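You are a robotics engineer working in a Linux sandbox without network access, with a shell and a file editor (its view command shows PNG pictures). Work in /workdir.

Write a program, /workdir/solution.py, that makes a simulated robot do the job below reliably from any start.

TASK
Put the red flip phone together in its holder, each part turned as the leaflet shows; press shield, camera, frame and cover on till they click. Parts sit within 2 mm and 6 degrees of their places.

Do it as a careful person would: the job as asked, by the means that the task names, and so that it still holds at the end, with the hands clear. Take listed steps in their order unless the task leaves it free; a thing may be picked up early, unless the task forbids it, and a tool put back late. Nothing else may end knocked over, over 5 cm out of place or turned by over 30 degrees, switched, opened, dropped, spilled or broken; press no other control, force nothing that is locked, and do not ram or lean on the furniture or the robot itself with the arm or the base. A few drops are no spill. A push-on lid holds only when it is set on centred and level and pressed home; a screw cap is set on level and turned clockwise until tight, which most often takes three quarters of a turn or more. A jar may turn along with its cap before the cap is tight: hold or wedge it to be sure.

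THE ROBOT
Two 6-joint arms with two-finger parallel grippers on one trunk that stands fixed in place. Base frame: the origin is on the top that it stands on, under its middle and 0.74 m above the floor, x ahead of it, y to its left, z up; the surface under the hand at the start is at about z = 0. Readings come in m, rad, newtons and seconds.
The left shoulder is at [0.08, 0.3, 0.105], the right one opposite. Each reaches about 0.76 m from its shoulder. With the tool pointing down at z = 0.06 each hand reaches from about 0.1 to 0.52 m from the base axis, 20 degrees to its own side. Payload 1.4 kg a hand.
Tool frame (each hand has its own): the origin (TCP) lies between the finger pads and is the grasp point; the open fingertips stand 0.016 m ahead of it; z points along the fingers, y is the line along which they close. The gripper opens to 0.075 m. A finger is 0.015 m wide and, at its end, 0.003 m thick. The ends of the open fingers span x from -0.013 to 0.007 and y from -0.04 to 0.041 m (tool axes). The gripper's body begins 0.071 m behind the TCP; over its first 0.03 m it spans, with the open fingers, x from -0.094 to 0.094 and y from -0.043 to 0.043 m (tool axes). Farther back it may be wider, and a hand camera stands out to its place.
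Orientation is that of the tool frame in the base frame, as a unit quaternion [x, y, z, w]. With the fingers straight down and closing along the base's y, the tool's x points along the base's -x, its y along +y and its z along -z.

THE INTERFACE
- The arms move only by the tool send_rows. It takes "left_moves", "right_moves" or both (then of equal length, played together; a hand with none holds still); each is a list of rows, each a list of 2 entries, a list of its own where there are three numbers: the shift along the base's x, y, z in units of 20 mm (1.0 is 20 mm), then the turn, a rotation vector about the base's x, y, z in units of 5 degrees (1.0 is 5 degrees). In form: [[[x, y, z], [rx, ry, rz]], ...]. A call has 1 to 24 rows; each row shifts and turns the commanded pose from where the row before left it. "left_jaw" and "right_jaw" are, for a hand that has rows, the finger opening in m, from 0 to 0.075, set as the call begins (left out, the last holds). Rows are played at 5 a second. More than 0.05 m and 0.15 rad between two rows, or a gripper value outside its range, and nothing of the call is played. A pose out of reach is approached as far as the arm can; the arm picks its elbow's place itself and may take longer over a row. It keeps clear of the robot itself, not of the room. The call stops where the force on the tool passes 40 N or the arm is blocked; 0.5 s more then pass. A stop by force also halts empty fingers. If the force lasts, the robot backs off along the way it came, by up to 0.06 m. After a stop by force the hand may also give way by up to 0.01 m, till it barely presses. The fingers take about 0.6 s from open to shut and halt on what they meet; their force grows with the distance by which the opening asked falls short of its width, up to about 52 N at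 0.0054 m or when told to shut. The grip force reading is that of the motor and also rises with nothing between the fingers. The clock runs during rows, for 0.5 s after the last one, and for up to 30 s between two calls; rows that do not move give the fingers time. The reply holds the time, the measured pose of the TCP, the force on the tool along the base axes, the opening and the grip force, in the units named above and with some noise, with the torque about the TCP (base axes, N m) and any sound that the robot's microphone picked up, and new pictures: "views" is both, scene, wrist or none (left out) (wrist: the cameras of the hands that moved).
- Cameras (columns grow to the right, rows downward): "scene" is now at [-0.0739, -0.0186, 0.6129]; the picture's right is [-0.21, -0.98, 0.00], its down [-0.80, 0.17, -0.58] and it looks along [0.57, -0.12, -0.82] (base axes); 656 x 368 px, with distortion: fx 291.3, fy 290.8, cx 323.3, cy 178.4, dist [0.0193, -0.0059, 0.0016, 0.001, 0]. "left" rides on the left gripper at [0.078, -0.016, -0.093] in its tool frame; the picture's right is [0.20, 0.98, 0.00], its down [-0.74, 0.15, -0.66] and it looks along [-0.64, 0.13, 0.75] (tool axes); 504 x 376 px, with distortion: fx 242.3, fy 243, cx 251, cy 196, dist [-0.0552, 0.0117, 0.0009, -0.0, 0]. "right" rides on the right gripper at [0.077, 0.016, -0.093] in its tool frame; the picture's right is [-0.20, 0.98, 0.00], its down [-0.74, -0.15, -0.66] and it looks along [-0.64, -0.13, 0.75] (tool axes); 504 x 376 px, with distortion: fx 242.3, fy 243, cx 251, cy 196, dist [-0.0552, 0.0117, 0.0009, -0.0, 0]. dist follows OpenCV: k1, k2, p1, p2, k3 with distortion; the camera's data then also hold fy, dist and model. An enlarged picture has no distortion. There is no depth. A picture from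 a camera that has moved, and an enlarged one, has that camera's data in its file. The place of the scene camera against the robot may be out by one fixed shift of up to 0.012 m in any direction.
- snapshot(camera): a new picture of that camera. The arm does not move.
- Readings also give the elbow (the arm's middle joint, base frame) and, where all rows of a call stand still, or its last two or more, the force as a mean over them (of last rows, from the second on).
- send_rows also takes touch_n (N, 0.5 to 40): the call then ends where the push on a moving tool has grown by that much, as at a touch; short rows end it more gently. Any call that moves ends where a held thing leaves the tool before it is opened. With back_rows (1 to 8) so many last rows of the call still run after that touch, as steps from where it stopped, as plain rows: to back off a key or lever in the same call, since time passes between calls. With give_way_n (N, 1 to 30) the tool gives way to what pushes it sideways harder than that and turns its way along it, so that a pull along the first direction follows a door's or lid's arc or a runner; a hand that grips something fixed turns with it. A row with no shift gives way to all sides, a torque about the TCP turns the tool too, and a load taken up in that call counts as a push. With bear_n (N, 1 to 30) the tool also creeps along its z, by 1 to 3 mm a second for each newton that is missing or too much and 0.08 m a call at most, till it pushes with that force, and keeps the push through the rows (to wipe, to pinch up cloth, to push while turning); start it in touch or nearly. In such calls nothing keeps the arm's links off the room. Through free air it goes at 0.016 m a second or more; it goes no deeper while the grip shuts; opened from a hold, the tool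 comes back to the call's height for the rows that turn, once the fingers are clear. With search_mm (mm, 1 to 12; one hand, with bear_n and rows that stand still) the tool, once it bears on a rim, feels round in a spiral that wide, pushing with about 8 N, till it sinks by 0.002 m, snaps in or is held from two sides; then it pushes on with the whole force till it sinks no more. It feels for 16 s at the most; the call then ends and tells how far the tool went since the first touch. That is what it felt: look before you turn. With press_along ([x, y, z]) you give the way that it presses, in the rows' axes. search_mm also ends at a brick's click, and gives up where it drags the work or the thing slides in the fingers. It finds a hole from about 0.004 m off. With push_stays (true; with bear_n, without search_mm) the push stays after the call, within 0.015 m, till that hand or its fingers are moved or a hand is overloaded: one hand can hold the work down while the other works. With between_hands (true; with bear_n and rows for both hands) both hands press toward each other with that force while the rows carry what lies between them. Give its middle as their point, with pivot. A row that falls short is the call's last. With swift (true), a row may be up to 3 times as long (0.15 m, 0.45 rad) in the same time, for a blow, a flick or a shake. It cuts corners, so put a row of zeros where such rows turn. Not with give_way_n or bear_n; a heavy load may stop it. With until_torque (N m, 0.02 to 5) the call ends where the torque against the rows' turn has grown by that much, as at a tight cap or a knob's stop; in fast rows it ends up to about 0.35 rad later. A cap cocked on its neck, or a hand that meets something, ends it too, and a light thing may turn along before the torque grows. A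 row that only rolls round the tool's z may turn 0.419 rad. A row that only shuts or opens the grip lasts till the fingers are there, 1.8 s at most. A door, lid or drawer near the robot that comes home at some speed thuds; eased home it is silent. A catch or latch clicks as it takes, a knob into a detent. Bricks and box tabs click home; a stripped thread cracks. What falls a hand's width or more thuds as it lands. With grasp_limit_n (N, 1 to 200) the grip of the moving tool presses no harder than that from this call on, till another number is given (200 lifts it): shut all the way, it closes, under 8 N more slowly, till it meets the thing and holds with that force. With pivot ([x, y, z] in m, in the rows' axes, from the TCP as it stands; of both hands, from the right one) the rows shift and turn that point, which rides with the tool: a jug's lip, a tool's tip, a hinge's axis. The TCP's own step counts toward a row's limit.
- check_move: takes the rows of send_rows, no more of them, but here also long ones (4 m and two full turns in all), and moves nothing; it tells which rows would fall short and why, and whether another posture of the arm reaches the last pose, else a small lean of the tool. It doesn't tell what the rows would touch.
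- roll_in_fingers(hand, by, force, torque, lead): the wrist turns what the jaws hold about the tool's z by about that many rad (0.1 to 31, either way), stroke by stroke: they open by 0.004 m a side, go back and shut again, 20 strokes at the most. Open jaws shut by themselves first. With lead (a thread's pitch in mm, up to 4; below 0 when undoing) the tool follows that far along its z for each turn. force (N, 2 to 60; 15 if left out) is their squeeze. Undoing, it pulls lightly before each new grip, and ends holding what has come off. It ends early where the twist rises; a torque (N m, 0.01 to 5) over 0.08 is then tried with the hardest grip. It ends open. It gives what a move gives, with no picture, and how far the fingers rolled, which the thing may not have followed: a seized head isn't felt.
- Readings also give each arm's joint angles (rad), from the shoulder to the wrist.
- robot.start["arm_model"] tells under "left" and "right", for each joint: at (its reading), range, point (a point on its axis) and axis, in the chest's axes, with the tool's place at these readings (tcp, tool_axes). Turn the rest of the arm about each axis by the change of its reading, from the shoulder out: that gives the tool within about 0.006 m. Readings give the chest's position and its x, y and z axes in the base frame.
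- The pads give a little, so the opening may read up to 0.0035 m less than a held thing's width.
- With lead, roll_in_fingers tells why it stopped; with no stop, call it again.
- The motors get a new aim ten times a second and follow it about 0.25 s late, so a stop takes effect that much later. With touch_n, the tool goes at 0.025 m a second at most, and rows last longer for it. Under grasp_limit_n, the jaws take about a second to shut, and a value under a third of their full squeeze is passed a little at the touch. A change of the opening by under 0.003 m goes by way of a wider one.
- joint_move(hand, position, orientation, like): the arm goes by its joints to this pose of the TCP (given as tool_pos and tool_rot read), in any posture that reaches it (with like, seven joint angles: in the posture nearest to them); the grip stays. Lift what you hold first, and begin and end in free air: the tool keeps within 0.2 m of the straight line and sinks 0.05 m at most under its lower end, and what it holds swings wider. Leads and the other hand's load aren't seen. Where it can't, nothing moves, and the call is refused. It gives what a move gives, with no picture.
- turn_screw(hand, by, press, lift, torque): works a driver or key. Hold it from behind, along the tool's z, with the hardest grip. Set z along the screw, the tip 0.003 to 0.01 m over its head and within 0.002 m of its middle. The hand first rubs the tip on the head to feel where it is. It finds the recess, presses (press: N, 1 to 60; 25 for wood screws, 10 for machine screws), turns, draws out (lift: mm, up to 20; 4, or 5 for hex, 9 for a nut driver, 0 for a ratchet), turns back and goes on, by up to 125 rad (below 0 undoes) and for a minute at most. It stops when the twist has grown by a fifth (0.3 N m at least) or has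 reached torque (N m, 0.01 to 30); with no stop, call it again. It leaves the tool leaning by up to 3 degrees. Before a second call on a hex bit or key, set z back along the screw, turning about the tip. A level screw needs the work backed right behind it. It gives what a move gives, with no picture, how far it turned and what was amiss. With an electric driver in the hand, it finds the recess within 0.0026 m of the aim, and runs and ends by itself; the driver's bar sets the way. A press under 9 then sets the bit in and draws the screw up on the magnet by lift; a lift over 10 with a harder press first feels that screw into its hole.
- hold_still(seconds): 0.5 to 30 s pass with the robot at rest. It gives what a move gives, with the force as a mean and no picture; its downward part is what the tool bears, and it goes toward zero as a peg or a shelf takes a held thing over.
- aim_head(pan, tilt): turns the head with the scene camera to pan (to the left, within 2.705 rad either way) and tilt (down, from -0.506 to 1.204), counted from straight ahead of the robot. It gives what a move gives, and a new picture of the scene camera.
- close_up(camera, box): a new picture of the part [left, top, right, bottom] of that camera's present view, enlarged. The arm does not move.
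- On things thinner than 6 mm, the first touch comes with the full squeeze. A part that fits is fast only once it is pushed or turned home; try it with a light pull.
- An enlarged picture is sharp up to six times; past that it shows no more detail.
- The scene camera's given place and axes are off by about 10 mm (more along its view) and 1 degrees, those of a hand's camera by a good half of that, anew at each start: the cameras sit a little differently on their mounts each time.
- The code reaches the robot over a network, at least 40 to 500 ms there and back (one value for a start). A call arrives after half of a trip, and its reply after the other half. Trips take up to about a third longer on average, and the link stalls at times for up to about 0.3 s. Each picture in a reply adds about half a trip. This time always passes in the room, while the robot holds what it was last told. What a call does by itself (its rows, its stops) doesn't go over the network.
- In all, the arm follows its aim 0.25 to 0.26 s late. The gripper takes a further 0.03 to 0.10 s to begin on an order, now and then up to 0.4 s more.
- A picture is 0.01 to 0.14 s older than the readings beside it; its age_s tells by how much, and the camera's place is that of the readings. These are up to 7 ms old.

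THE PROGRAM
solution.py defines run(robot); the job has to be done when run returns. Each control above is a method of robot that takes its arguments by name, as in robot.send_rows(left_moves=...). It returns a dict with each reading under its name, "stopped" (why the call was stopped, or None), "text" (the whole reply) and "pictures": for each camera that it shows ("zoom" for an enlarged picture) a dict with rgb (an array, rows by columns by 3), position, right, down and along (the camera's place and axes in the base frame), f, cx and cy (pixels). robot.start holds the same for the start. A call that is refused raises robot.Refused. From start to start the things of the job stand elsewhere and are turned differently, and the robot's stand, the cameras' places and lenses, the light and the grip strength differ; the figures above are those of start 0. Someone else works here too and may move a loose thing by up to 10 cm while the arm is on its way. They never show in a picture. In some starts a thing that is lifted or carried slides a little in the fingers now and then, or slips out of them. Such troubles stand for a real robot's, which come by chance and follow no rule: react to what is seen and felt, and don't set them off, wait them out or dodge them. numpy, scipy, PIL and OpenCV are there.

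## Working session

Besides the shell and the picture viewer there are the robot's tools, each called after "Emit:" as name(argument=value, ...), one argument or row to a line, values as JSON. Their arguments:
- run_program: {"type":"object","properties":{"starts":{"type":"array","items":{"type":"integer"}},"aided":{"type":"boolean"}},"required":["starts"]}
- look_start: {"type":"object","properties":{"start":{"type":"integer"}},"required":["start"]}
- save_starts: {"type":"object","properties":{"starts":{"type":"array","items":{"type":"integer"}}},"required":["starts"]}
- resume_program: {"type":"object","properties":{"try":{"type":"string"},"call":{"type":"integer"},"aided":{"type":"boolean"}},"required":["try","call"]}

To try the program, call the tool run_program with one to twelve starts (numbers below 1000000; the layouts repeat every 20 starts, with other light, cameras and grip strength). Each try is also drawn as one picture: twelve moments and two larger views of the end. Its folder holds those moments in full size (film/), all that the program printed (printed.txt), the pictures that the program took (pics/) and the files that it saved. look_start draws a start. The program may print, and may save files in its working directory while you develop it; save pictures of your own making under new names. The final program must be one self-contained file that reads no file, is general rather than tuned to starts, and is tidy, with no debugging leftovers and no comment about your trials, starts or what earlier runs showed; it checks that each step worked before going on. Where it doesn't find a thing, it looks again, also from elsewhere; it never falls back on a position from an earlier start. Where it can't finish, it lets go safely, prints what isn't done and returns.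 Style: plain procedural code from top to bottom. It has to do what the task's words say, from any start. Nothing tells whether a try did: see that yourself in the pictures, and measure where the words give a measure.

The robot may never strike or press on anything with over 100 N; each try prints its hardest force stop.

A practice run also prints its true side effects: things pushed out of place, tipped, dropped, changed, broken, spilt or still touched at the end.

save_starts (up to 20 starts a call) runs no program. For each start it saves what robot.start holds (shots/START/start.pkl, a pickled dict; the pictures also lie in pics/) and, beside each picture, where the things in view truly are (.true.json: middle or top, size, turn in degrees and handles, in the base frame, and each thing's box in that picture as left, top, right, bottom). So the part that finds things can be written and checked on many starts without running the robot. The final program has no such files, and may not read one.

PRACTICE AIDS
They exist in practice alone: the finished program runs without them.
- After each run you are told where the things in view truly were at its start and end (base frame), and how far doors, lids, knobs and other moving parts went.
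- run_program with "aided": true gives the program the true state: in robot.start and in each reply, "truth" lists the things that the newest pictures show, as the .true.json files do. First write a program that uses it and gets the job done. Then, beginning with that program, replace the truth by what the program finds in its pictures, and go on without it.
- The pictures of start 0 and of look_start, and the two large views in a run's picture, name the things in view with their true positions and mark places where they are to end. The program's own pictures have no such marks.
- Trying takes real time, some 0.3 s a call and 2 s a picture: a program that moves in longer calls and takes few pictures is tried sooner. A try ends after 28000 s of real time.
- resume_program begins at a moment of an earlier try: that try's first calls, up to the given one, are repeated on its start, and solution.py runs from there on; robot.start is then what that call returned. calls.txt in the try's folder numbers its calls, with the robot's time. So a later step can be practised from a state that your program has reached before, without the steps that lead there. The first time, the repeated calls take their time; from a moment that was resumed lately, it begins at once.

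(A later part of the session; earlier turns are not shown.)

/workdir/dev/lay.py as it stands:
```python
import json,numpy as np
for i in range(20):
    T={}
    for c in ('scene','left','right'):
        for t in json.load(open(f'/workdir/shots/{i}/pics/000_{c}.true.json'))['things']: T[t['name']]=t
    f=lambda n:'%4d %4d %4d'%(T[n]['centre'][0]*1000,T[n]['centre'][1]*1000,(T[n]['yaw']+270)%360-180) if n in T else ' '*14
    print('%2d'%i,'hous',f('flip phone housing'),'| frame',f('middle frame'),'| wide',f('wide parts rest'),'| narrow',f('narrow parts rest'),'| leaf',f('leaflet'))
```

```bash
cd /workdir; cat src/60_look.py src/70_work.py dev/e9.py dev/rec.py
```

```text
# ---------------------------------------------------------------- looking


def close_up(robot, camera, lens, directions):
    """An enlarged view that takes in these directions (x/z and y/z in the camera's axes)."""
    square = np.minimum(np.sum(directions ** 2, 1, keepdims=True), 2)
    uv = lens["f"] * directions * (1 + lens["dist"][0] * square + lens["dist"][1] * square ** 2)
    size = np.array(lens["rgb"].shape[1::-1])
    low = np.clip(uv.min(0) + [lens["cx"], lens["cy"]], 0, size - 40)
    high = np.clip(uv.max(0) + [lens["cx"], lens["cy"]], low + 40, size)
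    return as_view(robot.close_up(camera=camera, box=[int(v) for v in (*low, *high)])["pictures"]["zoom"])


def photograph(arm, points, margin):
    """A hand camera's view of these points and of a margin round them."""
    camera = arm["hand"] @ arm["eye"]
    points = apply(inv(camera), points)
    points = np.vstack([points + [x, y, 0] for x in (-margin, margin) for y in (-margin, margin)])
    view = close_up(arm["robot"], arm["name"], arm["lens"], points[:, :2] / np.maximum(points[:, 2:], 1))
    return dict(view, camera=camera)


def look(arm, thing, guess, margin):
    """A hand camera's view of a thing, with the fingers masked."""
    view = photograph(arm, apply(guess, thing["corners"]), margin)
    for side in (1, -1):
        for sections in zip(FINGER, FINGER[1:]):
            hull = [[x, side * (arm["opening"] / 2 + y), z]
                    for z, x0, x1, thickness in sections for x in (x0, x1) for y in (0, thickness)]
            hide(view, apply(inv(arm["eye"]), hull), 0.5)
    return view


def level(arm, T):
    """Takes a thing just seen as level, which corrects the hand's skew. Gives the thing's new pose."""
    righting = Rotation.from_rotvec(np.cross(T[:3, 2], [0, 0, 1])).as_matrix()
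    relative = inv(arm["hand"]) @ T
    arm["skew"], arm["hand"] = righting @ arm["skew"], turned(arm["hand"], righting)
    return arm["hand"] @ relative


def parking(arm, x=270, y=360, yaw=0):
    return pose(x, arm["side"] * y, 115, arm["side"] * yaw)


def find_fingertips(arm):
    """Measures where the camera truly sits against the open fingertips."""
    nominal = pose(-5.8, 0, 1.7, pitch=-35) @ pose(yaw=180)
    edges = mirrored(moved(fingertip_shape(), pose(y=37.5)), 1)
    for x, yaw in ((250, -80), (220, -50), (300, -100), (300, 0), (220, 40), (350, -60)):
        travel(arm, parking(arm, x, 300, yaw), opening=75)
        views, tips = [], []
        for side in (1, -1):
            tip = make_thing((0, 0, 0), [moved(edges[side * edges[:, 1] > 0], pose(y=-37.5 * side))])
            guess = arm["hand"] @ nominal @ pose(y=37.5 * side)
            views.append(photograph(arm, [guess[:3, 3]], 16))
            tips.append(search(views[-1], tip, guess, 14, [0], 0.25)[0][1][:3, 3])
        eye = views[0]["camera"][:3, 3]
        guess = arm["hand"] @ nominal
        shift = eye + (np.mean(tips, 0) - eye) * 75 / np.linalg.norm(tips[0] - tips[1]) - guess[:3, 3]
        T, share, _ = fit(views, make_thing((0, 0, 0), [edges]), shifted(guess, shift), spread(3, 3, 0.05, 1), 1)
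        if share > 0.7 and np.linalg.norm(shift) < 25:
            arm["eye"] = nominal @ inv(T) @ views[0]["camera"]
            return
    raise Mishap(f"the {arm['name']} camera does not find its fingertips")


def survey(robot):
    """One sharp view of the whole work place, stitched from enlarged pictures of the scene camera."""
    lens = robot.aim_head(pan=0.0, tilt=1.0)["pictures"]["scene"]
    whole = dict(as_view(lens), image=np.zeros((720, 1900, 3), np.float32), hidden=np.zeros((720, 1900), np.uint8),
                 f=1100.0, centre=np.array([950.0, 290.0]))
    for left in (0, 633, 1266):
        for top in (0, 358):
            corners = np.array([[left + u, top + v] for u in (-3, 637) for v in (-3, 365)])
            tile = close_up(robot, "scene", lens, (corners - whole["centre"]) / whole["f"])
            scale = whole["f"] / tile["f"]
            warp = np.c_[scale * np.eye(2), whole["centre"] - scale * tile["centre"]]
            cv2.warpAffine(tile["image"], warp, (1900, 720), whole["image"], cv2.INTER_LINEAR, cv2.BORDER_TRANSPARENT)
    return whole


def spot(view, thing, height):
    """The likeliest (score, pose) pairs for a thing in the survey, the best first."""
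    longest = max(thing["size"])
    cell = np.clip(longest / 45, 0.9, 3)
    turns = np.arange(0, 360, np.clip(round(300 / longest), 2, 10))
    found = [hit for y in (-375, -225, -75, 75, 225, 375)
             for hit in search(view, thing, pose(300, y, height), (240, 78), turns, cell)]
    closer = [turn + half for turn in (-3, -1.5, 0, 1.5, 3) for half in (0, 180)]
    return sorted((search(view, thing, T, 6, closer, max(cell / 2, 0.7))[0] for _, T in found), key=lambda hit: -hit[0])


def laden(rest, parts):
    return piled(SHAPES[rest], [(SHAPES[name], pose(0, RESTS[rest][name], REST_HEIGHT)) for name in parts])


def without(view, thing, T):
    """The view with a thing at pose T masked."""
    view = dict(view, hidden=view["hidden"].copy())
    hide(view, apply(inv(view["camera"]) @ T, thing["corners"]), 0.6)
    return view


def sight(view, thing, guess, turns):
    """Fits a thing whose pose is only roughly known."""
    cell = np.clip(max(thing["size"]) / 60, 0.6, 1.8)
    hits = [search(view, thing, shifted(guess, (0, 0, z)), 45, turns, cell)[0] for z in (-21, -14, -7, 0, 7, 14)]
    return max((fit([view], thing, T, spread(10, 10, 4, 5), 3.5 * cell) for _, T in hits), key=lambda result: result[1])


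def track(view, thing, guess, deviation):
    """Fits a thing whose pose is known to a few mm."""
    cell = np.clip(max(thing["size"]) / 80, 0.4, 1.2)
    found = search(view, thing, guess, 10, [-2, 0, 2], cell)[0][1]
    starts = (guess, 2), (found, 2), (found, 5)
    return max((fit([view], thing, T, deviation, reach * cell) for T, reach in starts), key=lambda result: result[1])


# ---------------------------------------------------------------- the job
# In the leaflet's order: what a part sits on and where; where the fingertips take it (x, height over
# its underside); its squeeze in N; how far above its seat the fingertips meet a rim; whether it clicks.

PARTS = {
    "housing": dict(base="holder", seat=pose(0, 0, 10), grip=(0, 4), squeeze=25, rim=0, clicks=False),
    "key mat": dict(base="housing", seat=pose(-14, 0, 7.5), grip=(0, 1.9), squeeze=10, rim=5.5, clicks=False),
    "board": dict(base="housing", seat=pose(0, 0, 11.5), grip=(0, -0.7), squeeze=10, rim=1.5, clicks=False),
    "shield": dict(base="board", seat=pose(22, 6, 1), grip=(0, 0.8), squeeze=12, rim=-0.5, clicks=True),
    "camera": dict(base="board", seat=pose(40, -13, 1), grip=(0, 2), squeeze=12, rim=1.5, clicks=True),
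    "sim": dict(base="board", seat=pose(-31, 0, 1), grip=(0, -0.7), squeeze=6, rim=2.1, clicks=False),
    "frame": dict(base="housing", seat=pose(0, 0, 11.5), grip=(2, 3), squeeze=25, rim=0, clicks=True),
    "ringer": dict(base="frame", seat=pose(35.1, 9.6, 4.9), grip=(0, 1.5), squeeze=12, rim=4.1, clicks=False),
    "battery": dict(base="frame", seat=pose(-20.6, 0, 3), grip=(0, 2.7), squeeze=15, rim=6, clicks=False),
    "cover": dict(base="frame", seat=pose(0, 0, 6.7), grip=(0, 1), squeeze=15, rim=-2, clicks=True),
}
CARRY = 62  # height of the fingertips between places


def assembly(job):
    """The holder with the parts that are seated so far."""
    return piled(SHAPES["holder"], [(SHAPES[name], T) for name, T in job["seated"].items() if name != "holder"])


def seat_of(job, name):
    """A part's place in the holder's axes."""
    return job["seated"][PARTS[name]["base"]] @ PARTS[name]["seat"]


def at_height(T, height):
    return shifted(T, (0, 0, height - T[2, 3]))


def grasp_of(name, lean, turn=0):
    """The hand's pose in a part's axes."""
    x, z = PARTS[name]["grip"]
    return pose(x, 0, z + 2.5 * np.sin(np.radians(lean)), turn, -lean)


def within(error, tolerance):
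    return (np.abs(np.r_[error[:3], np.degrees(error[3:])]) < tolerance).all()


def correct(arm, error):
    """Makes good an error; a small one only in part, as some of it is chance."""
    settle(arm, error * (1 if np.linalg.norm(error[:3]) > 2 else 0.7))


def in_hand(arm, name, view, held, deviation):
    """The pose of the held part in the hand."""
    T, share, _ = track(view, SHAPES[name], arm["hand"] @ held, deviation)
    if share < 0.4 or abs(arm["opening"] - SHAPES[name]["size"][1]) > 4:
        raise Mishap(f"the {name} is not in the hand")
    return inv(arm["hand"]) @ T


def pick_up(arm, name, T, grasp):
    """Takes a part that the hand hovers over. Gives its pose in the hand."""
    thing = SHAPES[name]
    for height, tolerance in ((thing["size"][2] + 6, [3, 3, 6, 2, 2, 3]), (0, [1.2, 0.8, 0.5, 0.6, 1, 1])):
        for _ in range(8):
            error = step_between(arm["hand"], shifted(T @ grasp, (0, 0, height)))
            note("pick", height, error, arm)
            if within(np.r_[error[:3] @ T[:3, :3], error[3:] @ T[:3, :3]], tolerance):
                break
            correct(arm, error)
            T, share, _ = track(look(arm, thing, T, 9), thing, T, spread(5, 5, 1, 2))
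            if share < 0.4:
                raise Mishap(f"the {name} is no longer where it was")
            T = level(arm, T)
    held = inv(arm["hand"]) @ T
    send(arm, [STILL] * 6, opening=0, grasp_limit_n=PARTS[name]["squeeze"])
    note("shut", arm["opening"], held, arm)
    if abs(arm["opening"] - thing["size"][1]) > 4:
        raise Mishap(f"the fingers have not shut on the {name}")
    send(arm, straight(upward(10), 4) + straight(upward(CARRY - 10 - arm["hand"][2, 3]), 12) + [STILL])
    held = in_hand(arm, name, look(arm, thing, arm["hand"] @ held, 6), held, spread(3, 3, 3, 3))
    note("held", arm["opening"], held, arm)
    return held


def see_phone(job, arm, view, first=False):
    """Measures the holder against the hand, and the seated parts against the holder."""
    if first:
        T, share, slides = sight(view, assembly(job), arm["holder"], range(-8, 9, 2))
    else:
        T, share, slides = track(view, assembly(job), arm["holder"], spread(5, 5, 0.7, 2))
    if share < 0.4:
        raise Mishap("the holder is not in sight")
    arm["holder"] = level(arm, T)
    for name, (x, y, turn) in zip(list(job["seated"])[1:], slides):
        job["seated"][name] = pose(x, y, 0, np.degrees(turn)) @ job["seated"][name]


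def set_in(job, arm, name, held):
    """Carries a part over its seat, lets it down and lets go."""
    thing, part = SHAPES[name], PARTS[name]
    small = thing["size"][0] < 30
    travel(arm, at_height(arm["holder"] @ seat_of(job, name) @ inv(held), CARRY))
    see_phone(job, arm, without(look(arm, SHAPES["holder"], arm["holder"], 30), thing, arm["hand"] @ held), True)
    for last, tolerance in ((False, [1.5, 1.5, 4, 1, 1, 1]), (True, [0.35, 0.35, 0.7, 0.6, 0.8, 0.3])):
        for _ in range(8):
            tips = apply(inv(held), [[x, y * arm["opening"] / 2, 0] for x in (-5, 9) for y in (-1, 1)])
            height = max(part["rim"] + 1 - tips[:, 2].min(), 0.3) if last else 13
            goal = arm["holder"] @ seat_of(job, name) @ pose(z=height)
            error = step_between(arm["hand"] @ held, goal)
            note("set", height, error, arm, held)
            if within(error * np.repeat([1, thing["size"][0] / 100], 3), tolerance):
                break
            error = step_between(arm["hand"], goal @ inv(held))
            if arm["force"][2] > 5:
                error[2] = 0
            correct(arm, error)
            view = look(arm, SHAPES["holder"], arm["holder"], 6)
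            held = in_hand(arm, name, view, held, spread(1, 0.05 if small else 1, 1, 1))
            see_phone(job, arm, without(view, thing, arm["hand"] @ held))
    send(arm, [STILL] * 3, opening=thing["size"][1] + 6)
    note("open", arm["opening"], job["seated"][part["base"]], arm)
    send(arm, straight(upward(20), 6))


def inspect(job, arm, name):
    """Looks at a part in the phone. Gives its pose in the axes of its seat."""
    thing = SHAPES[name]
    send(arm, [STILL] * 2, opening=75)
    view = look(arm, SHAPES["holder"], arm["holder"], 6)
    see_phone(job, arm, without(view, thing, arm["holder"] @ seat_of(job, name)))
    seat = arm["holder"] @ seat_of(job, name)
    view = look(arm, thing, seat, 9) if thing["size"][0] < 30 else dict(view, camera=arm["hand"] @ arm["eye"])
    T, share, _ = track(view, thing, seat, spread(5, 5, 4, 4))
    note("result", share, inv(seat) @ T, arm)
    return inv(seat) @ T


def press(job, arm, name, lies):
    """Presses a part home with the fingertips."""
    thing = SHAPES[name]
    big = thing["size"][0] > 50
    for x in (0, -35, 35) if big else (0,):
        send(arm, [STILL] * 2, opening=40 if big else 1)
        for height in (7, 3):
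            goal = within_reach(arm, arm["holder"] @ lies @ pose(x, 0, thing["size"][2] + height + 15, 0, -2))
            settle(arm, step_between(arm["hand"], shifted(goal, (0, 0, -15)) @ pose(x=3)))
            see_phone(job, arm, without(look(arm, SHAPES["holder"], arm["holder"], 6), thing, arm["holder"] @ lies))
        for k in range(5):
            reply = send(arm, straight(upward(-5), 2))
            note("press", k, inv(arm["holder"] @ lies) @ arm["hand"], arm)
            if "click" in reply["text"] or arm["force"][2] > 28:
                break
        send(arm, straight(upward(20 + 5 * k), 6) + [STILL])
        if "click" in reply["text"]:
            break


def lean_for(arm, name, places, turn=0):
    """The least lean of the fingers with which an arm can hold a part at all these poses, or None."""
    for lean in range(2, 27, 2):
        hands = [T @ grasp_of(name, lean, turn) for T in places]
        if all(arm["side"] * T[1, 3] > -170 and joints_for(arm, at_height(T, 50))[1] > 8 for T in hands):
            return lean
    return None


def choose_arm(job, name, places, turn=0):
    """The arm that holds a part most easily at all these poses, and its grasp; or None."""
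    choices = []
    for arm in job["arms"]:
        lean = lean_for(arm, name, places, turn)
        if lean is not None:
            choices.append((lean - arm["side"] * places[0][1, 3] / 15, arm, grasp_of(name, lean, turn)))
    return min(choices, key=lambda choice: choice[0])[1:] if choices else None


def park(arm):
    if np.linalg.norm(step_between(arm["hand"], parking(arm))[:3]) > 20:
        send(arm, straight(upward(max(CARRY + 10 - arm["hand"][2, 3], 0))))
        travel(arm, parking(arm))


def fit_part(job, name, guess):
    thing = SHAPES[name]
    arm, grasp = choose_arm(job, name, [guess, job["holder"] @ seat_of(job, name)])
    print(arm["name"], six(grasp))
    for other in job["arms"]:
        if other is not arm:
            park(other)
    travel(arm, at_height(guess @ grasp, CARRY), opening=thing["size"][1] + 16)
    T, share, _ = sight(look(arm, thing, guess, 35), thing, guess, [0] if name == "ringer" else range(-9, 10, 3))
    if share < 0.45:
        raise Mishap(f"the {name} is not where it was")
    held = pick_up(arm, name, level(arm, T), grasp)
    set_in(job, arm, name, held)
    off = inspect(job, arm, name)
    if PARTS[name]["clicks"]:
        press(job, arm, name, seat_of(job, name) @ off)
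        off = inspect(job, arm, name)
    job["seated"][name] = seat_of(job, name) @ pose(off[0, 3], off[1, 3], 0, yaw_of(off))
    send(arm, straight(upward(max(CARRY - arm["hand"][2, 3], 0))))


def run(robot):
    robot=Rec(robot)
    try:
        w=survey(robot); th=SHAPES['holder']; H=spot(w,th,0)[0][1]
        H=search(w,dict(th,edges=th['edges'][th['edges'][:,6]==YELLOW[0]]),H,3,[0,180],0.8)[0][1]
        job=dict(holder=H,seated={'holder':np.eye(4)},arms=[make_arm(robot,n) for n in ('left','right')])
        G={n:spot(w,SHAPES[n],0)[0][1] for n in ('housing','frame')}
        for r in RESTS:
            T=spot(w,laden(r,RESTS[r]),0)[0][1]
            G.update({n:T@pose(0,y,13) for n,y in RESTS[r].items()})
        for arm in job['arms']: find_fingertips(arm); arm['holder']=H
        for name in PARTS:
            TAG[0]=name; print('==',name)
            for k in range(3):
                try:
                    fit_part(job,name,G[name]); tr(robot,name); break
                except Mishap as m:
                    print('MISHAP',m); tr(robot,name)
                    for arm in job['arms']: send(arm,[STILL]*3,opening=max(arm['opening']+6,20)); park(arm)
                    G[name]=spot(survey(robot),SHAPES[name],8)[0][1]
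            else: break
    except Exception: traceback.print_exc()
    save()


# ======== development only
import pickle, time, traceback
np.set_printoptions(precision=2,suppress=True,linewidth=200)
LOG=[]; TAG=['']; FITS=[]; NZ=[0]
class Rec:
    def __init__(s,r): s.r=r; s.start=r.start; s.Refused=r.Refused; s.last=r.start; s.truth={t['name']:t for t in r.start.get('truth',[])}
    def __getattr__(s,name):
        def f(**k):
            r=getattr(s.r,name)(**k)
            if 'left_tool_pos' in r: s.last=r
            for t in r.get('truth',[]): s.truth[t['name']]=t
            d={a:b for a,b in r.items() if a!='pictures'}
            if 'zoom' in r.get('pictures',{}): r['pictures']['zoom']['n']=NZ[0]; NZ[0]+=1
            d['pictures']={c:{a:b for a,b in p.items() if a!='rgb'} for c,p in r.get('pictures',{}).items()}
            d['call']=name; d['args']=k; d['tag']=TAG[0]; LOG.append(d)
            ex=[l for l in r['text'].split('\n') if not l.startswith(('left_','right_','chest','head','clock','pictures')) and 'joints allow' not in l and 'of its own' not in l]
            if ex and name!='check_move': print('   !',len(LOG),name,ex)
            return r
        return f
_as_view=as_view
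def as_view(p): return dict(_as_view(p),n=p.get('n',-1))
_fit=fit
def fit(views,thing,guess,deviation,reach=2.0):
    r=_fit(views,thing,guess,deviation,reach)
    FITS.append(dict(call=len(LOG),tag=TAG[0],views=[dict(n=v['n'],camera=v['camera'],hidden=cv2.imencode('.png',v['hidden'])[1]) for v in views],thing=thing,guess=guess,dev=deviation,reach=reach,T=r[0],share=r[1],info=r[2]))
    return r
def six(T):
    t=to_twist(T) if np.ndim(T)==2 else T
    return '[%.2f %.2f %.2f | %.2f %.2f %.2f]'%(*t[:3],*np.degrees(t[3:]))
def save(): pickle.dump(LOG,open('log.pkl','wb')); pickle.dump(FITS,open('fits.pkl','wb'))
def note(what,v,e,arm,held=None):
    sh={}
    for f in FITS[-6:]: sh[f['call']]=max(sh.get(f['call'],0),f['share'])
    print(len(LOG),what,'%.2f'%v,six(e),'Fz%.0f'%arm['force'][2],' '.join('%.2f'%s for s in sh.values()),six(held) if held is not None else '')
LONG={'housing':'flip phone housing','key mat':'key mat','board':'circuit board','sim':'sim card','ringer':'ringer','battery':'flat battery','shield':'shield can','camera':'camera module','frame':'middle frame','cover':'battery cover'}
def tr(robot,name):
    t=robot.truth.get(LONG[name]); print('  wall %d'%(time.time()-T0),'sim',robot.last['clock'],*([t['centre'],t['yaw'],t['tilt'],t['foot_top_z']] if t else []))
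T0=time.time()
```

```bash
cd /workdir; cut -c1-220 runs/015_start13/printed.txt; python3 dev/lay.py
```

```text
== housing
right [0.00 0.00 4.35 | 0.00 -8.00 0.00]
19 pick 19.00 [-9.74 15.75 -35.39 | 1.44 -2.88 1.32] Fz-2 0.79 
21 pick 19.00 [0.13 -1.01 -1.95 | -0.02 0.19 0.75] Fz0 0.79 0.89 
21 pick 0.00 [0.13 -1.01 -20.95 | -0.02 0.19 0.75] Fz0 0.79 0.89 
23 pick 0.00 [-2.70 0.10 -2.32 | -0.17 -0.18 0.57] Fz-1 0.89 0.88 
25 pick 0.00 [0.82 1.13 0.60 | -0.02 -0.50 0.29] Fz-1 0.88 0.87 
27 pick 0.00 [1.54 -0.80 -1.46 | -0.01 -0.52 0.24] Fz-1 0.87 0.94 
29 pick 0.00 [-0.78 -0.24 -1.97 | -0.44 -0.28 0.58] Fz-1 0.94 0.88 
31 pick 0.00 [0.12 0.92 -2.07 | 0.14 -0.53 0.24] Fz-0 0.88 0.87 
33 pick 0.00 [0.80 -0.05 0.61 | -0.13 -0.35 0.33] Fz1 0.87 0.89 
35 pick 0.00 [-0.38 -0.42 -2.38 | -0.05 -0.45 0.45] Fz0 0.89 0.88 
38 shut 51.40 [-2.28 -0.39 -5.91 | -0.28 7.91 0.41] Fz0 0.88 0.88 
40 held 51.40 [-2.44 -0.06 -5.94 | -0.22 7.98 0.31] Fz-3 0.88 0.81 
42 set 13.00 [-16.97 12.33 -30.87 | -1.53 -0.48 0.59] Fz-4 0.90 [-2.44 -0.06 -5.94 | -0.22 7.98 0.31]
44 set 13.00 [0.44 1.09 4.22 | 2.02 0.04 0.92] Fz-2 0.89 [-2.40 -0.08 -5.98 | -0.17 7.92 0.35]
46 set 13.00 [-0.37 -0.22 -3.29 | -0.14 -0.18 0.45] Fz-3 0.90 [-2.42 -0.07 -5.97 | -0.17 7.96 0.36]
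46 set 0.30 [-0.37 -0.22 -15.99 | -0.14 -0.18 0.45] Fz-3 0.90 [-2.42 -0.07 -5.97 | -0.17 7.96 0.36]
48 set 0.30 [-0.18 -0.15 -1.67 | 0.34 0.11 0.35] Fz-2 0.88 [-2.43 -0.07 -6.00 | -0.22 7.94 0.35]
50 set 0.30 [0.32 -0.05 -1.47 | -0.28 -0.67 0.35] Fz2 0.88 [-2.43 -0.07 -5.96 | -0.13 8.11 0.36]
52 set 0.30 [-0.27 -0.10 -3.53 | 0.12 -0.39 0.42] Fz-1 0.88 [-2.40 -0.05 -5.98 | -0.12 8.01 0.40]
54 set 0.30 [0.25 0.04 -0.03 | -0.21 0.06 0.44] Fz0 0.89 [-2.36 -0.07 -5.98 | -0.22 7.71 0.38]
56 set 0.30 [-0.27 -0.16 -3.18 | -0.02 -1.03 0.38] Fz-3 0.88 [-2.42 -0.05 -5.96 | -0.16 7.95 0.39]
58 set 0.30 [0.15 -0.14 -0.44 | -0.51 0.45 0.31] Fz2 0.88 [-2.33 -0.08 -5.94 | -0.19 7.62 0.38]
60 set 0.30 [0.07 -0.03 -1.09 | 0.11 -0.82 0.49] Fz4 0.88 [-2.36 -0.09 -5.87 | -0.21 7.85 0.40]
63 open 57.50 [0.00 0.00 0.00 | 0.00 0.00 0.00] Fz1 0.88 
66 result 0.85 [-0.06 0.04 -0.13 | -0.17 0.02 -0.42] Fz1 0.88 
  wall 157 sim 110.2
== key mat
left [0.00 0.00 1.99 | 0.00 -2.00 0.00]
71 pick 9.70 [-12.36 -1.06 -36.59 | 0.71 -0.08 0.06] Fz-1 1.00 
73 pick 9.70 [-2.10 -3.06 -2.19 | -1.15 1.05 -0.08] Fz-1 1.00 0.95 
73 pick 0.00 [-2.10 -3.06 -11.89 | -1.15 1.05 -0.08] Fz-1 1.00 0.95 
75 pick 0.00 [1.47 -0.90 -2.00 | -0.20 -0.24 0.02] Fz-0 0.95 0.93 
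77 pick 0.00 [-0.43 -0.36 -0.98 | -0.30 -0.03 0.55] Fz0 0.93 0.94 
79 pick 0.00 [-0.09 1.14 -2.37 | -0.55 -0.12 0.81] Fz-1 0.94 0.91 
81 pick 0.00 [-0.65 0.09 -0.92 | -0.29 -0.04 0.09] Fz-1 0.91 0.93 
83 pick 0.00 [-0.15 -0.85 -1.54 | -0.46 -0.25 0.26] Fz-2 0.93 0.93 
85 pick 0.00 [0.80 -1.15 -1.46 | -0.51 -0.03 0.48] Fz-1 0.93 0.93 
87 pick 0.00 [-1.28 2.10 -1.43 | -0.50 -0.01 0.66] Fz-0 0.93 0.91 
90 shut 41.40 [0.97 -0.87 -3.91 | -0.36 1.86 0.30] Fz-0 0.91 0.93 
92 held 41.40 [0.78 -0.13 -2.79 | -2.81 1.43 0.72] Fz-2 0.93 0.89 
94 set 13.00 [-14.12 2.52 -27.94 | 0.62 -0.23 -0.01] Fz-1 0.89 [0.78 -0.13 -2.79 | -2.81 1.43 0.72]
96 set 13.00 [0.88 -4.30 0.17 | -1.63 0.11 -0.00] Fz-2 1.00 [0.58 -0.22 -2.56 | -2.72 1.62 0.66]
98 set 13.00 [-0.88 0.33 -1.56 | -0.06 0.22 0.51] Fz-2 1.00 [0.58 -0.21 -2.53 | -2.76 1.63 0.66]
98 set 5.12 [-0.88 0.33 -9.44 | -0.06 0.22 0.51] Fz-2 1.00 [0.58 -0.21 -2.53 | -2.76 1.63 0.66]
100 set 5.17 [0.25 -0.05 -0.99 | -0.65 -0.25 0.50] Fz0 1.00 [0.49 -0.20 -2.45 | -2.64 1.73 0.71]
102 set 5.16 [1.03 -0.04 -2.07 | -0.59 -0.05 0.28] Fz-2 1.00 [0.52 -0.22 -2.46 | -2.68 1.69 0.69]
104 set 5.23 [0.22 0.63 -1.14 | -0.47 -0.04 0.40] Fz-2 1.00 [0.45 -0.20 -2.39 | -2.63 1.76 0.72]
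106 set 5.21 [-1.05 0.31 -1.06 | -0.39 0.23 0.68] Fz-2 1.00 [0.45 -0.23 -2.41 | -2.65 1.76 0.71]
108 set 5.14 [0.08 -0.38 -2.04 | -0.35 0.09 0.41] Fz-2 1.00 [0.54 -0.21 -2.50 | -2.73 1.65 0.69]
110 set 5.22 [-1.19 0.51 -2.48 | -0.22 0.17 0.33] Fz-2 1.00 [0.45 -0.22 -2.39 | -2.62 1.75 0.72]
112 set 5.23 [1.12 -0.03 -0.44 | -0.85 -0.34 0.47] Fz-1 1.00 [0.49 -0.22 -2.40 | -2.68 1.74 0.71]
115 open 48.30 [-0.17 0.25 10.00 | 0.00 0.00 -0.27] Fz-0 1.00 
118 result 1.00 [-0.08 0.11 0.11 | -0.03 -0.48 -0.23] Fz-2 1.00 
  wall 251 sim 186.5
== board
left [0.00 0.00 -0.61 | 0.00 -2.00 0.00]
121 pick 9.00 [-10.73 -4.02 -40.33 | -0.90 -0.77 -0.59] Fz1 0.88 
123 pick 9.00 [-1.98 -1.32 -2.29 | 0.81 0.52 0.63] Fz0 0.88 0.81 
123 pick 0.00 [-1.98 -1.32 -11.29 | 0.81 0.52 0.63] Fz0 0.88 0.81 
125 pick 0.00 [0.75 -0.08 -2.16 | -0.49 -0.31 0.77] Fz-0 0.81 0.73 
127 pick 0.00 [-0.18 0.57 -0.63 | 0.05 -0.08 0.40] Fz-1 0.73 0.73 
129 pick 0.00 [-0.38 -0.64 -1.51 | -0.45 -0.27 0.45] Fz-1 0.73 0.75 
131 pick 0.00 [-0.20 0.24 -2.12 | -0.16 -0.17 0.37] Fz0 0.75 0.74 
133 pick 0.00 [-0.44 0.06 -1.18 | -0.29 -0.19 0.36] Fz0 0.74 0.75 
135 pick 0.00 [-0.47 0.18 -2.15 | -0.51 -0.57 0.46] Fz0 0.75 0.74 
137 pick 0.00 [1.45 -0.39 -0.29 | -0.33 0.00 0.04] Fz-0 0.74 0.74 
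   ! 140 send_rows ['stopped in row 5 (left hand): the held thing left the tool; the commanded pose is now the measured one']
MISHAP stopped in row 5 (left hand): the held thing left the tool; the commanded pose is now the measured one
  wall 283 sim 219.4
left [0.00 0.00 -0.61 | 0.00 -2.00 0.00]
153 pick 9.00 [-16.45 -4.84 -43.48 | -1.11 -0.13 1.69] Fz1 0.88 
155 pick 9.00 [-1.16 -0.66 -1.29 | 0.84 0.16 -0.37] Fz-1 0.88 0.80 
155 pick 0.00 [-1.16 -0.66 -10.29 | 0.84 0.16 -0.37] Fz-1 0.88 0.80 
157 pick 0.00 [-1.15 0.26 -1.47 | -0.29 -0.07 0.44] Fz-1 0.80 0.76 
159 pick 0.00 [-0.34 -0.49 -1.84 | -0.43 -0.21 0.53] Fz1 0.76 0.76 
161 pick 0.00 [0.16 0.10 -1.82 | -0.23 -0.42 0.36] Fz1 0.76 0.76 
163 pick 0.00 [0.81 0.04 -1.43 | -0.46 -0.23 0.61] Fz0 0.76 0.76 
165 pick 0.00 [0.02 0.34 -1.81 | -0.37 -0.60 0.52] Fz0 0.76 0.74 
167 pick 0.00 [-0.30 0.18 -1.82 | -0.59 -0.16 0.43] Fz-1 0.74 0.76 
169 pick 0.00 [0.11 0.34 -1.97 | -0.30 -0.34 0.27] Fz1 0.76 0.77 
172 shut 45.60 [0.42 -0.79 -1.14 | -0.59 2.02 0.52] Fz1 0.77 0.73 
174 held 45.60 [-0.78 -0.21 -0.26 | -0.12 1.79 0.26] Fz-3 0.73 0.78 
176 set 13.00 [-1.14 1.13 -28.70 | 0.12 -0.96 0.45] Fz-2 0.80 [-0.78 -0.21 -0.26 | -0.12 1.79 0.26]
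178 set 13.00 [3.17 -2.63 1.89 | -0.93 0.65 -0.03] Fz-2 0.74 [-1.09 -0.30 0.10 | -0.19 2.00 0.27]
180 set 13.00 [-0.85 1.69 -3.81 | -0.31 0.22 0.47] Fz-1 0.70 [-0.78 -0.13 -0.21 | -0.34 2.00 0.31]
182 set 13.00 [-1.81 0.98 1.53 | -1.06 -0.38 0.08] Fz-2 0.71 [-0.83 -0.17 -0.19 | 0.06 2.03 0.40]
184 set 13.00 [1.45 -1.73 -0.77 | -0.31 0.10 0.54] Fz-2 0.72 [-0.89 -0.24 -0.09 | -0.17 2.02 0.30]
186 set 13.00 [-0.63 1.17 -2.41 | -0.01 0.50 0.25] Fz-1 0.72 [-0.80 -0.17 -0.27 | -0.12 2.03 0.36]
186 set 2.43 [-0.63 1.17 -12.98 | -0.01 0.50 0.25] Fz-1 0.72 [-0.80 -0.17 -0.27 | -0.12 2.03 0.36]
188 set 2.70 [0.90 -1.89 -0.34 | -0.73 -1.03 0.26] Fz-1 0.74 [-0.87 -0.29 -0.01 | -0.06 2.49 0.48]
190 set 2.61 [-0.31 0.46 -1.79 | -0.71 0.22 0.33] Fz-2 0.73 [-0.92 -0.37 -0.08 | 0.08 2.21 0.48]
192 set 2.88 [0.38 -1.06 -0.98 | -0.03 -0.08 0.53] Fz0 0.70 [-0.91 -0.20 -0.07 | -0.74 2.25 0.30]
194 set 2.60 [1.12 0.22 -0.25 | -1.57 -0.27 0.34] Fz1 0.72 [-0.87 -0.26 -0.13 | 0.21 2.06 0.54]
196 set 2.41 [-3.00 1.66 -4.53 | -0.46 1.06 0.51] Fz-2 0.72 [-0.72 -0.22 -0.35 | 0.31 1.91 0.40]
198 set 2.47 [0.22 -0.08 -2.13 | 0.65 -0.05 0.39] Fz-1 0.71 [-0.79 -0.27 -0.29 | -0.30 1.96 0.42]
200 set 3.25 [4.07 -2.36 1.39 | -2.31 -1.00 0.49] Fz3 0.74 [-0.84 -0.21 0.32 | 0.76 1.73 0.23]
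203 open 51.40 [0.01 -0.31 10.00 | 0.00 0.00 0.05] Fz-0 0.77 
206 result 0.82 [2.07 -0.20 1.69 | 0.59 0.06 -0.27] Fz0 0.84 
  wall 391 sim 309.9
== shield
right [0.00 0.00 1.15 | 0.00 -8.00 0.00]
211 pick 9.00 [-14.13 10.67 -37.89 | -1.78 2.26 0.70] Fz-2 0.99 
213 pick 9.00 [-2.33 0.36 -2.54 | 0.06 -0.59 1.25] Fz-2 0.99 0.99 
213 pick 0.00 [-2.33 0.36 -11.54 | 0.06 -0.59 1.25] Fz-2 0.99 0.99 
215 pick 0.00 [3.29 1.32 -1.77 | 0.25 -3.15 0.81] Fz0 0.99 0.95 
217 pick 0.00 [1.25 -0.65 2.17 | 0.16 -1.26 0.34] Fz-2 0.95 0.88 
219 pick 0.00 [-0.41 0.74 -1.93 | 0.08 0.01 0.43] Fz1 0.88 0.91 
221 pick 0.00 [-5.57 -0.25 -2.20 | -1.04 2.25 -0.29] Fz-0 0.91 0.95 
223 pick 0.00 [3.12 0.62 0.58 | 0.34 -1.67 0.40] Fz-1 0.95 0.90 
225 pick 0.00 [0.29 -0.77 -0.58 | 0.05 -0.24 0.43] Fz-2 0.90 0.89 
227 pick 0.00 [-0.95 0.81 0.60 | -0.64 0.27 0.07] Fz-3 0.89 0.96 
230 shut 0.00 [-1.76 -0.74 -4.47 | -0.52 8.25 0.52] Fz-1 0.96 0.92 
MISHAP the fingers have not shut on the shield
  wall 421 sim 346.1
right [0.00 0.00 1.23 | 0.00 -10.00 0.00]
243 pick 9.00 [-12.71 9.33 -37.84 | -0.38 0.36 1.67] Fz-2 0.99 
245 pick 9.00 [-3.59 0.57 1.99 | -0.42 -0.42 1.04] Fz-1 0.99 0.98 
247 pick 9.00 [1.43 1.90 1.90 | 0.33 -1.90 0.47] Fz-1 0.98 0.98 
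247 pick 0.00 [1.43 1.90 -7.10 | 0.33 -1.90 0.47] Fz-1 0.98 0.98 
249 pick 0.00 [0.82 0.04 -2.76 | 0.03 -0.59 0.41] Fz-1 0.98 0.91 
251 pick 0.00 [-1.81 0.24 -0.12 | -0.82 0.17 -0.04] Fz-1 0.91 0.93 
253 pick 0.00 [-2.45 -0.11 -1.19 | -0.17 0.41 0.55] Fz-1 0.93 0.93 
255 pick 0.00 [3.13 0.27 -2.72 | 0.43 -1.62 0.66] Fz-2 0.93 0.93 
257 pick 0.00 [0.80 0.50 -0.08 | -0.23 -0.71 0.40] Fz0 0.93 0.89 
258 shut 22.30 [0.59 0.47 -1.43 | -0.21 9.29 0.42] Fz0 0.93 0.89 
260 held 22.30 [-0.65 -0.20 0.64 | -4.23 10.28 0.24] Fz-2 0.89 1.00 
262 set 13.00 [-0.85 -1.00 -27.96 | 1.68 -0.21 -1.15] Fz-2 0.78 [-0.65 -0.20 0.64 | -4.23 10.28 0.24]
264 set 13.00 [1.72 2.18 3.73 | -0.15 -0.92 1.55] Fz-2 0.76 [-0.84 -0.30 0.68 | -4.02 10.32 0.31]
266 set 13.00 [-0.70 -1.45 -1.41 | -0.03 -0.22 0.14] Fz-2 0.78 [-0.85 -0.26 0.68 | -4.31 10.55 0.30]
266 set 2.74 [-0.70 -1.45 -11.67 | -0.03 -0.22 0.14] Fz-2 0.78 [-0.85 -0.26 0.68 | -4.31 10.55 0.30]
268 set 2.68 [-1.47 -0.53 -4.39 | -0.57 0.04 0.04] Fz-1 0.74 [-0.80 -0.32 0.67 | -4.10 10.32 0.42]
270 set 2.65 [2.41 3.91 -0.93 | -0.52 -1.22 0.69] Fz-1 0.80 [-0.69 -0.36 0.64 | -3.70 10.99 0.56]
272 set 2.61 [1.53 0.75 -0.80 | -0.04 -0.94 0.46] Fz-1 0.73 [-0.77 -0.31 0.65 | -3.49 11.09 0.62]
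274 set 2.63 [-3.84 -0.41 0.44 | 0.05 -1.07 0.63] Fz-2 0.71 [-0.68 -0.30 0.62 | -3.48 11.38 0.62]
276 set 2.63 [-1.94 -2.16 -5.13 | -1.48 0.72 0.19] Fz-1 0.74 [-0.74 -0.31 0.63 | -3.56 11.36 0.52]
278 set 2.61 [6.63 3.84 0.07 | 0.98 -1.32 0.40] Fz-1 0.72 [-0.59 -0.34 0.60 | -3.32 11.75 0.54]
280 set 2.62 [-3.14 -0.65 0.01 | -0.23 -0.86 0.36] Fz-2 0.71 [-0.58 -0.35 0.59 | -3.23 12.14 0.57]
283 open 29.40 [2.92 -0.02 21.50 | 0.00 0.00 0.20] Fz-2 0.71 
287 result 0.82 [0.38 -0.25 0.23 | -0.07 0.01 -0.52] Fz-2 0.72 0.82 
293 press 0.00 [0.17 -1.38 4.37 | 2.47 -3.54 -0.42] Fz1 0.70 0.75 
   ! 294 send_rows ['heard: snap']
294 press 1.00 [0.26 -1.88 1.87 | 2.47 -3.54 -0.42] Fz9 0.70 0.75 
295 press 2.00 [-0.51 -1.67 0.71 | 2.81 -4.00 -0.30] Fz15 0.70 0.75 
296 press 3.00 [-0.58 -1.78 -0.30 | 3.16 -3.78 -0.43] Fz20 0.70 0.75 
297 press 4.00 [-1.22 -2.41 -1.90 | 3.39 -3.67 -0.55] Fz23 0.70 0.75 
301 result 0.97 [0.23 -0.01 -0.15 | 0.16 2.52 -0.78] Fz-2 0.72 0.97 
  wall 564 sim 443.2
== camera
right [0.00 0.00 2.35 | 0.00 -8.00 0.00]
304 pick 12.00 [-9.98 12.19 -30.47 | 0.23 -1.36 1.94] Fz-2 1.00 
306 pick 12.00 [-1.84 1.03 -0.68 | -0.31 1.34 0.12] Fz-1 1.00 0.95 
306 pick 0.00 [-1.84 1.03 -12.68 | -0.31 1.34 0.12] Fz-1 1.00 0.95 
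308 pick 0.00 [0.42 0.22 -1.92 | -0.23 -0.13 0.54] Fz1 0.95 0.92 
310 pick 0.00 [-0.31 0.14 -0.21 | -0.04 -0.51 0.42] Fz-1 0.92 0.92 
311 shut 10.10 [-0.64 0.15 -2.50 | -0.03 7.49 0.42] Fz0 0.92 0.92 
313 held 10.10 [0.40 -0.65 -4.66 | 1.88 6.37 0.10] Fz-3 0.92 1.00 
315 set 13.00 [0.53 -1.87 -20.80 | -2.43 1.55 -0.97] Fz-3 0.76 [0.40 -0.65 -4.66 | 1.88 6.37 0.10]
   ! 316 send_rows ['right hand out of reach, approached as far as the arm can: row 2 (row 2: joint 4 at its end (1 is at the shoulder); short by 0.002 m and 0.07 rad)']
317 set 13.00 [-12.30 -12.49 -27.15 | -3.39 3.65 -0.64] Fz-3 1.00 [0.25 -0.73 -4.65 | 1.69 6.35 0.36]
   ! 318 send_rows ['right hand out of reach, approached as far as the arm can: row 1 (row 1: joint 4 at its end (1 is at the shoulder); short by 0.005 m and 0.0 rad)']
319 set 13.00 [-10.09 -10.60 -25.51 | -2.76 3.14 -0.65] Fz-0 1.00 [0.25 -0.71 -4.65 | 1.63 6.35 0.43]
   ! 320 send_rows ['right hand out of reach, approached as far as the arm can: row 1 (row 1: joint 4 at its end (1 is at the shoulder); short by 0.005 m and 0.0 rad)']
321 set 13.00 [-9.90 -10.47 -28.19 | -2.81 3.34 -0.62] Fz-4 1.00 [0.24 -0.72 -4.65 | 1.64 6.35 0.41]
   ! 322 send_rows ['right hand out of reach, approached as far as the arm can: row 2 (row 2: joint 4 at its end (1 is at the shoulder); short by 0.005 m and 0.07 rad)']
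MISHAP the camera is not in the hand
  wall 593 sim 468.6
   ! 325 send_rows ["right hand out of reach, approached as far as the arm can: row 1 (row 1: the arm can't take that pose from this posture; short by 0.0 m and 0.052 rad)"]
right [0.00 0.00 2.60 | 0.00 -14.00 0.00]
337 pick 12.00 [-8.58 12.99 -44.05 | -0.16 1.56 2.86] Fz1 0.99 
   ! 338 send_rows ['right hand out of reach, approached as far as the arm can: row 2 (row 2: joint 4 at its end (1 is at the shoulder); short by 0.013 m and 0.052 rad)']
MISHAP the camera is no longer where it was
  wall 611 sim 485.9
   ! 343 send_rows ["right hand out of reach, approached as far as the arm can: row 1 (row 1: the arm can't take that pose from this posture; short by 0.03 m and 0.07 rad)"]
right [0.00 0.00 2.60 | 0.00 -14.00 0.00]
353 pick 12.00 [-6.87 8.46 -41.17 | -1.73 0.86 1.47] Fz-1 0.99 
   ! 354 send_rows ["right hand out of reach, approached as far as the arm can: row 1 (row 1: the arm can't take that pose from this posture; short by 0.008 m and 0.0 rad)"]
355 pick 12.00 [-8.15 8.88 -38.65 | -2.19 0.53 1.28] Fz-2 0.99 1.00 
   ! 356 send_rows ["right hand out of reach, approached as far as the arm can: row 1 (row 1: the arm can't take that pose from this posture; short by 0.006 m and 0.0 rad)"]
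357 pick 12.00 [-6.82 9.75 -46.13 | -2.22 0.61 1.39] Fz-1 1.00 1.00 
   ! 358 send_rows ["right hand out of reach, approached as far as the arm can: row 1 (row 1: the arm can't take that pose from this posture; short by 0.006 m and 0.0 rad)"]
359 pick 12.00 [-0.42 14.05 -42.47 | -1.08 -0.71 1.47] Fz-2 1.00 1.00 
   ! 360 send_rows ['right hand out of reach, approached as far as the arm can: row 2 (row 2: joint 4 at its end (1 is at the shoulder); short by 0.016 m and 0.035 rad)']
361 pick 12.00 [1.78 15.37 -49.42 | -0.99 -0.65 1.52] Fz-2 1.00 1.00 
   ! 362 send_rows ['right hand out of reach, approached as far as the arm can: row 1 (row 1: joint 4 at its end (1 is at the shoulder); short by 0.006 m and 0.0 rad)']
363 pick 12.00 [1.42 15.49 -52.14 | -1.05 -0.54 1.62] Fz-2 1.00 1.00 
   ! 364 send_rows ['right hand out of reach, approached as far as the arm can: row 1 (row 1: joint 4 at its end (1 is at the shoulder); short by 0.005 m and 0.0 rad)']
365 pick 12.00 [2.43 16.09 -54.67 | -0.98 -0.45 1.67] Fz-3 1.00 1.00 
   ! 366 send_rows ['right hand out of reach, approached as far as the arm can: row 1 (row 1: joint 4 at its end (1 is at the shoulder); short by 0.006 m and 0.0 rad)']
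367 pick 12.00 [2.30 16.07 -55.58 | -1.02 -0.34 1.72] Fz-3 1.00 1.00 
   ! 368 send_rows ['right hand out of reach, approached as far as the arm can: row 1 (row 1: joint 4 at its end (1 is at the shoulder); short by 0.006 m and 0.0 rad)']
369 pick 0.00 [2.16 15.93 -71.78 | -1.22 -0.01 1.72] Fz-2 1.00 1.00 
   ! 370 send_rows ['right hand out of reach, approached as far as the arm can: row 2 (row 2: joint 4 at its end (1 is at the shoulder); short by 0.017 m and 0.052 rad)']
371 pick 0.00 [3.86 16.92 -79.72 | -1.32 0.37 1.82] Fz-3 1.00 1.00 
   ! 372 send_rows ['right hand out of reach, approached as far as the arm can: row 1 (row 1: joint 4 at its end (1 is at the shoulder); short by 0.004 m and 0.0 rad)']
373 pick 0.00 [4.56 17.19 -82.16 | -1.27 0.52 1.91] Fz-3 1.00 1.00 
   ! 374 send_rows ['right hand out of reach, approached as far as the arm can: row 1 (row 1: joint 4 at its end (1 is at the shoulder); short by 0.005 m and 0.0 rad)']
375 pick 0.00 [4.30 17.13 -85.54 | -1.52 0.69 1.91] Fz-4 1.00 1.00 
   ! 376 send_rows ['right hand out of reach, approached as far as the arm can: row 1 (row 1: joint 4 at its end (1 is at the shoulder); short by 0.004 m and 0.0 rad)']
377 pick 0.00 [4.38 16.83 -90.95 | -1.77 1.26 1.94] Fz-2 1.00 1.00 
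   ! 378 send_rows ['right hand out of reach, approached as far as the arm can: row 1 (row 1: joint 4 at its end (1 is at the shoulder); short by 0.005 m and 0.0 rad)']
379 pick 0.00 [5.09 17.35 -93.53 | -1.87 1.29 1.92] Fz-3 1.00 1.00 
   ! 380 send_rows ['right hand out of reach, approached as far as the arm can: row 1 (row 1: joint 4 at its end (1 is at the shoulder); short by 0.005 m and 0.0 rad)']
381 pick 0.00 [4.27 16.76 -96.87 | -2.23 1.73 1.93] Fz-3 1.00 1.00 
   ! 382 send_rows ['right hand out of reach, approached as far as the arm can: row 1 (row 1: joint 4 at its end (1 is at the shoulder); short by 0.005 m and 0.0 rad)']
383 pick 0.00 [1.72 15.00 -101.31 | -2.98 2.71 1.91] Fz0 1.00 1.00 
   ! 384 send_rows ['right hand out of reach, approached as far as the arm can: row 1 (row 1: joint 4 at its end (1 is at the shoulder); short by 0.004 m and 0.0 rad)']
386 shut 0.00 [-36.84 7.47 -106.26 | -1.94 19.37 2.10] Fz-3 1.00 1.00 
MISHAP the fingers have not shut on the camera
  wall 653 sim 521.0
 0 hous  221   77  -95 | frame  123 -116 -136 | wide  410  240   -9 | narrow  376 -203    1 | leaf  621   39    1
 1 hous  225   14  120 | frame  175 -183 -148 | wide  285  250   27 | narrow  403 -161  -11 | leaf  616  -29   -2
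 2 hous  188 -167  169 | frame  236 -424  156 | wide  270  161  -28 | narrow  365 -275    0 | leaf  518   -4    2
 3 hous  189  -69  169 | frame  335 -169   23 | wide  402  211  -14 | narrow  465 -225    0 | leaf  624  -23   -1
 4 hous  223   -1   99 | frame  246 -309  112 | wide  376  277   18 | narrow  433 -160  -16 | leaf  616    0   -2
 5 hous  201   73   -2 | frame  273 -260  179 | wide  364  210   -4 | narrow  402 -231    1 | leaf  568    1    1
 6 hous  146   69 -149 | frame  276  -74  -94 | wide  338  278    8 | narrow  384 -125    5 | leaf  569   59   -2
 7 hous  229   44  127 | frame  307 -210  -17 | wide  310  270    3 | narrow  446 -232   -8 | leaf  626   81   -1
 8 hous  224   -7   62 | frame  258 -230  153 | wide  269  269  -33 | narrow  405 -137  -20 | leaf  615  110    1
 9 hous  228  -77   18 | frame  249 -214  -14 | wide  332  217   26 | narrow  432 -250  -10 | leaf  617  -47    0
10 hous  192 -162  124 | frame  393 -355 -158 | wide  262  239   27 | narrow  364 -164    7 | leaf  529   30    0
11 hous  283  -91   76 | frame  294 -299  158 | wide  285  235   22 | narrow  456 -192    7 | leaf  629   30    0
12 hous  245  123   80 | frame  252 -299   92 | wide  411  233  -10 | narrow  463 -186    1 | leaf  612   37   -1
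13 hous  288 -138   20 | frame  214   41  -72 | wide  296  266    6 | narrow  425 -202    0 | leaf  622   16    1
14 hous  285  -26  -91 | frame  276 -203 -167 | wide  334  288   36 | narrow  440 -146    7 | leaf  614   68    2
15 hous  297 -131 -170 | frame  188   12   30 | wide  381  309  -11 | narrow  466 -110    1 | leaf  616  143    2
16 hous  465 -303 -176 | frame  206  -39  -69 | wide  259  287   21 | narrow  388 -115   -5 | leaf  579   80    0
17 hous  192   85   56 | frame  280  -61  -30 | wide  425  287    5 | narrow  454 -120   -2 | leaf  622   95   -1
18 hous  196  -33  123 | frame  294 -236   69 | wide  309  283   26 | narrow  413 -107    3 | leaf  569   39    0
19 hous  265 -316  166 | frame  228 -189  -86 | wide  247  169   18 | narrow  414 -267    0 | leaf  571  -58    1
```

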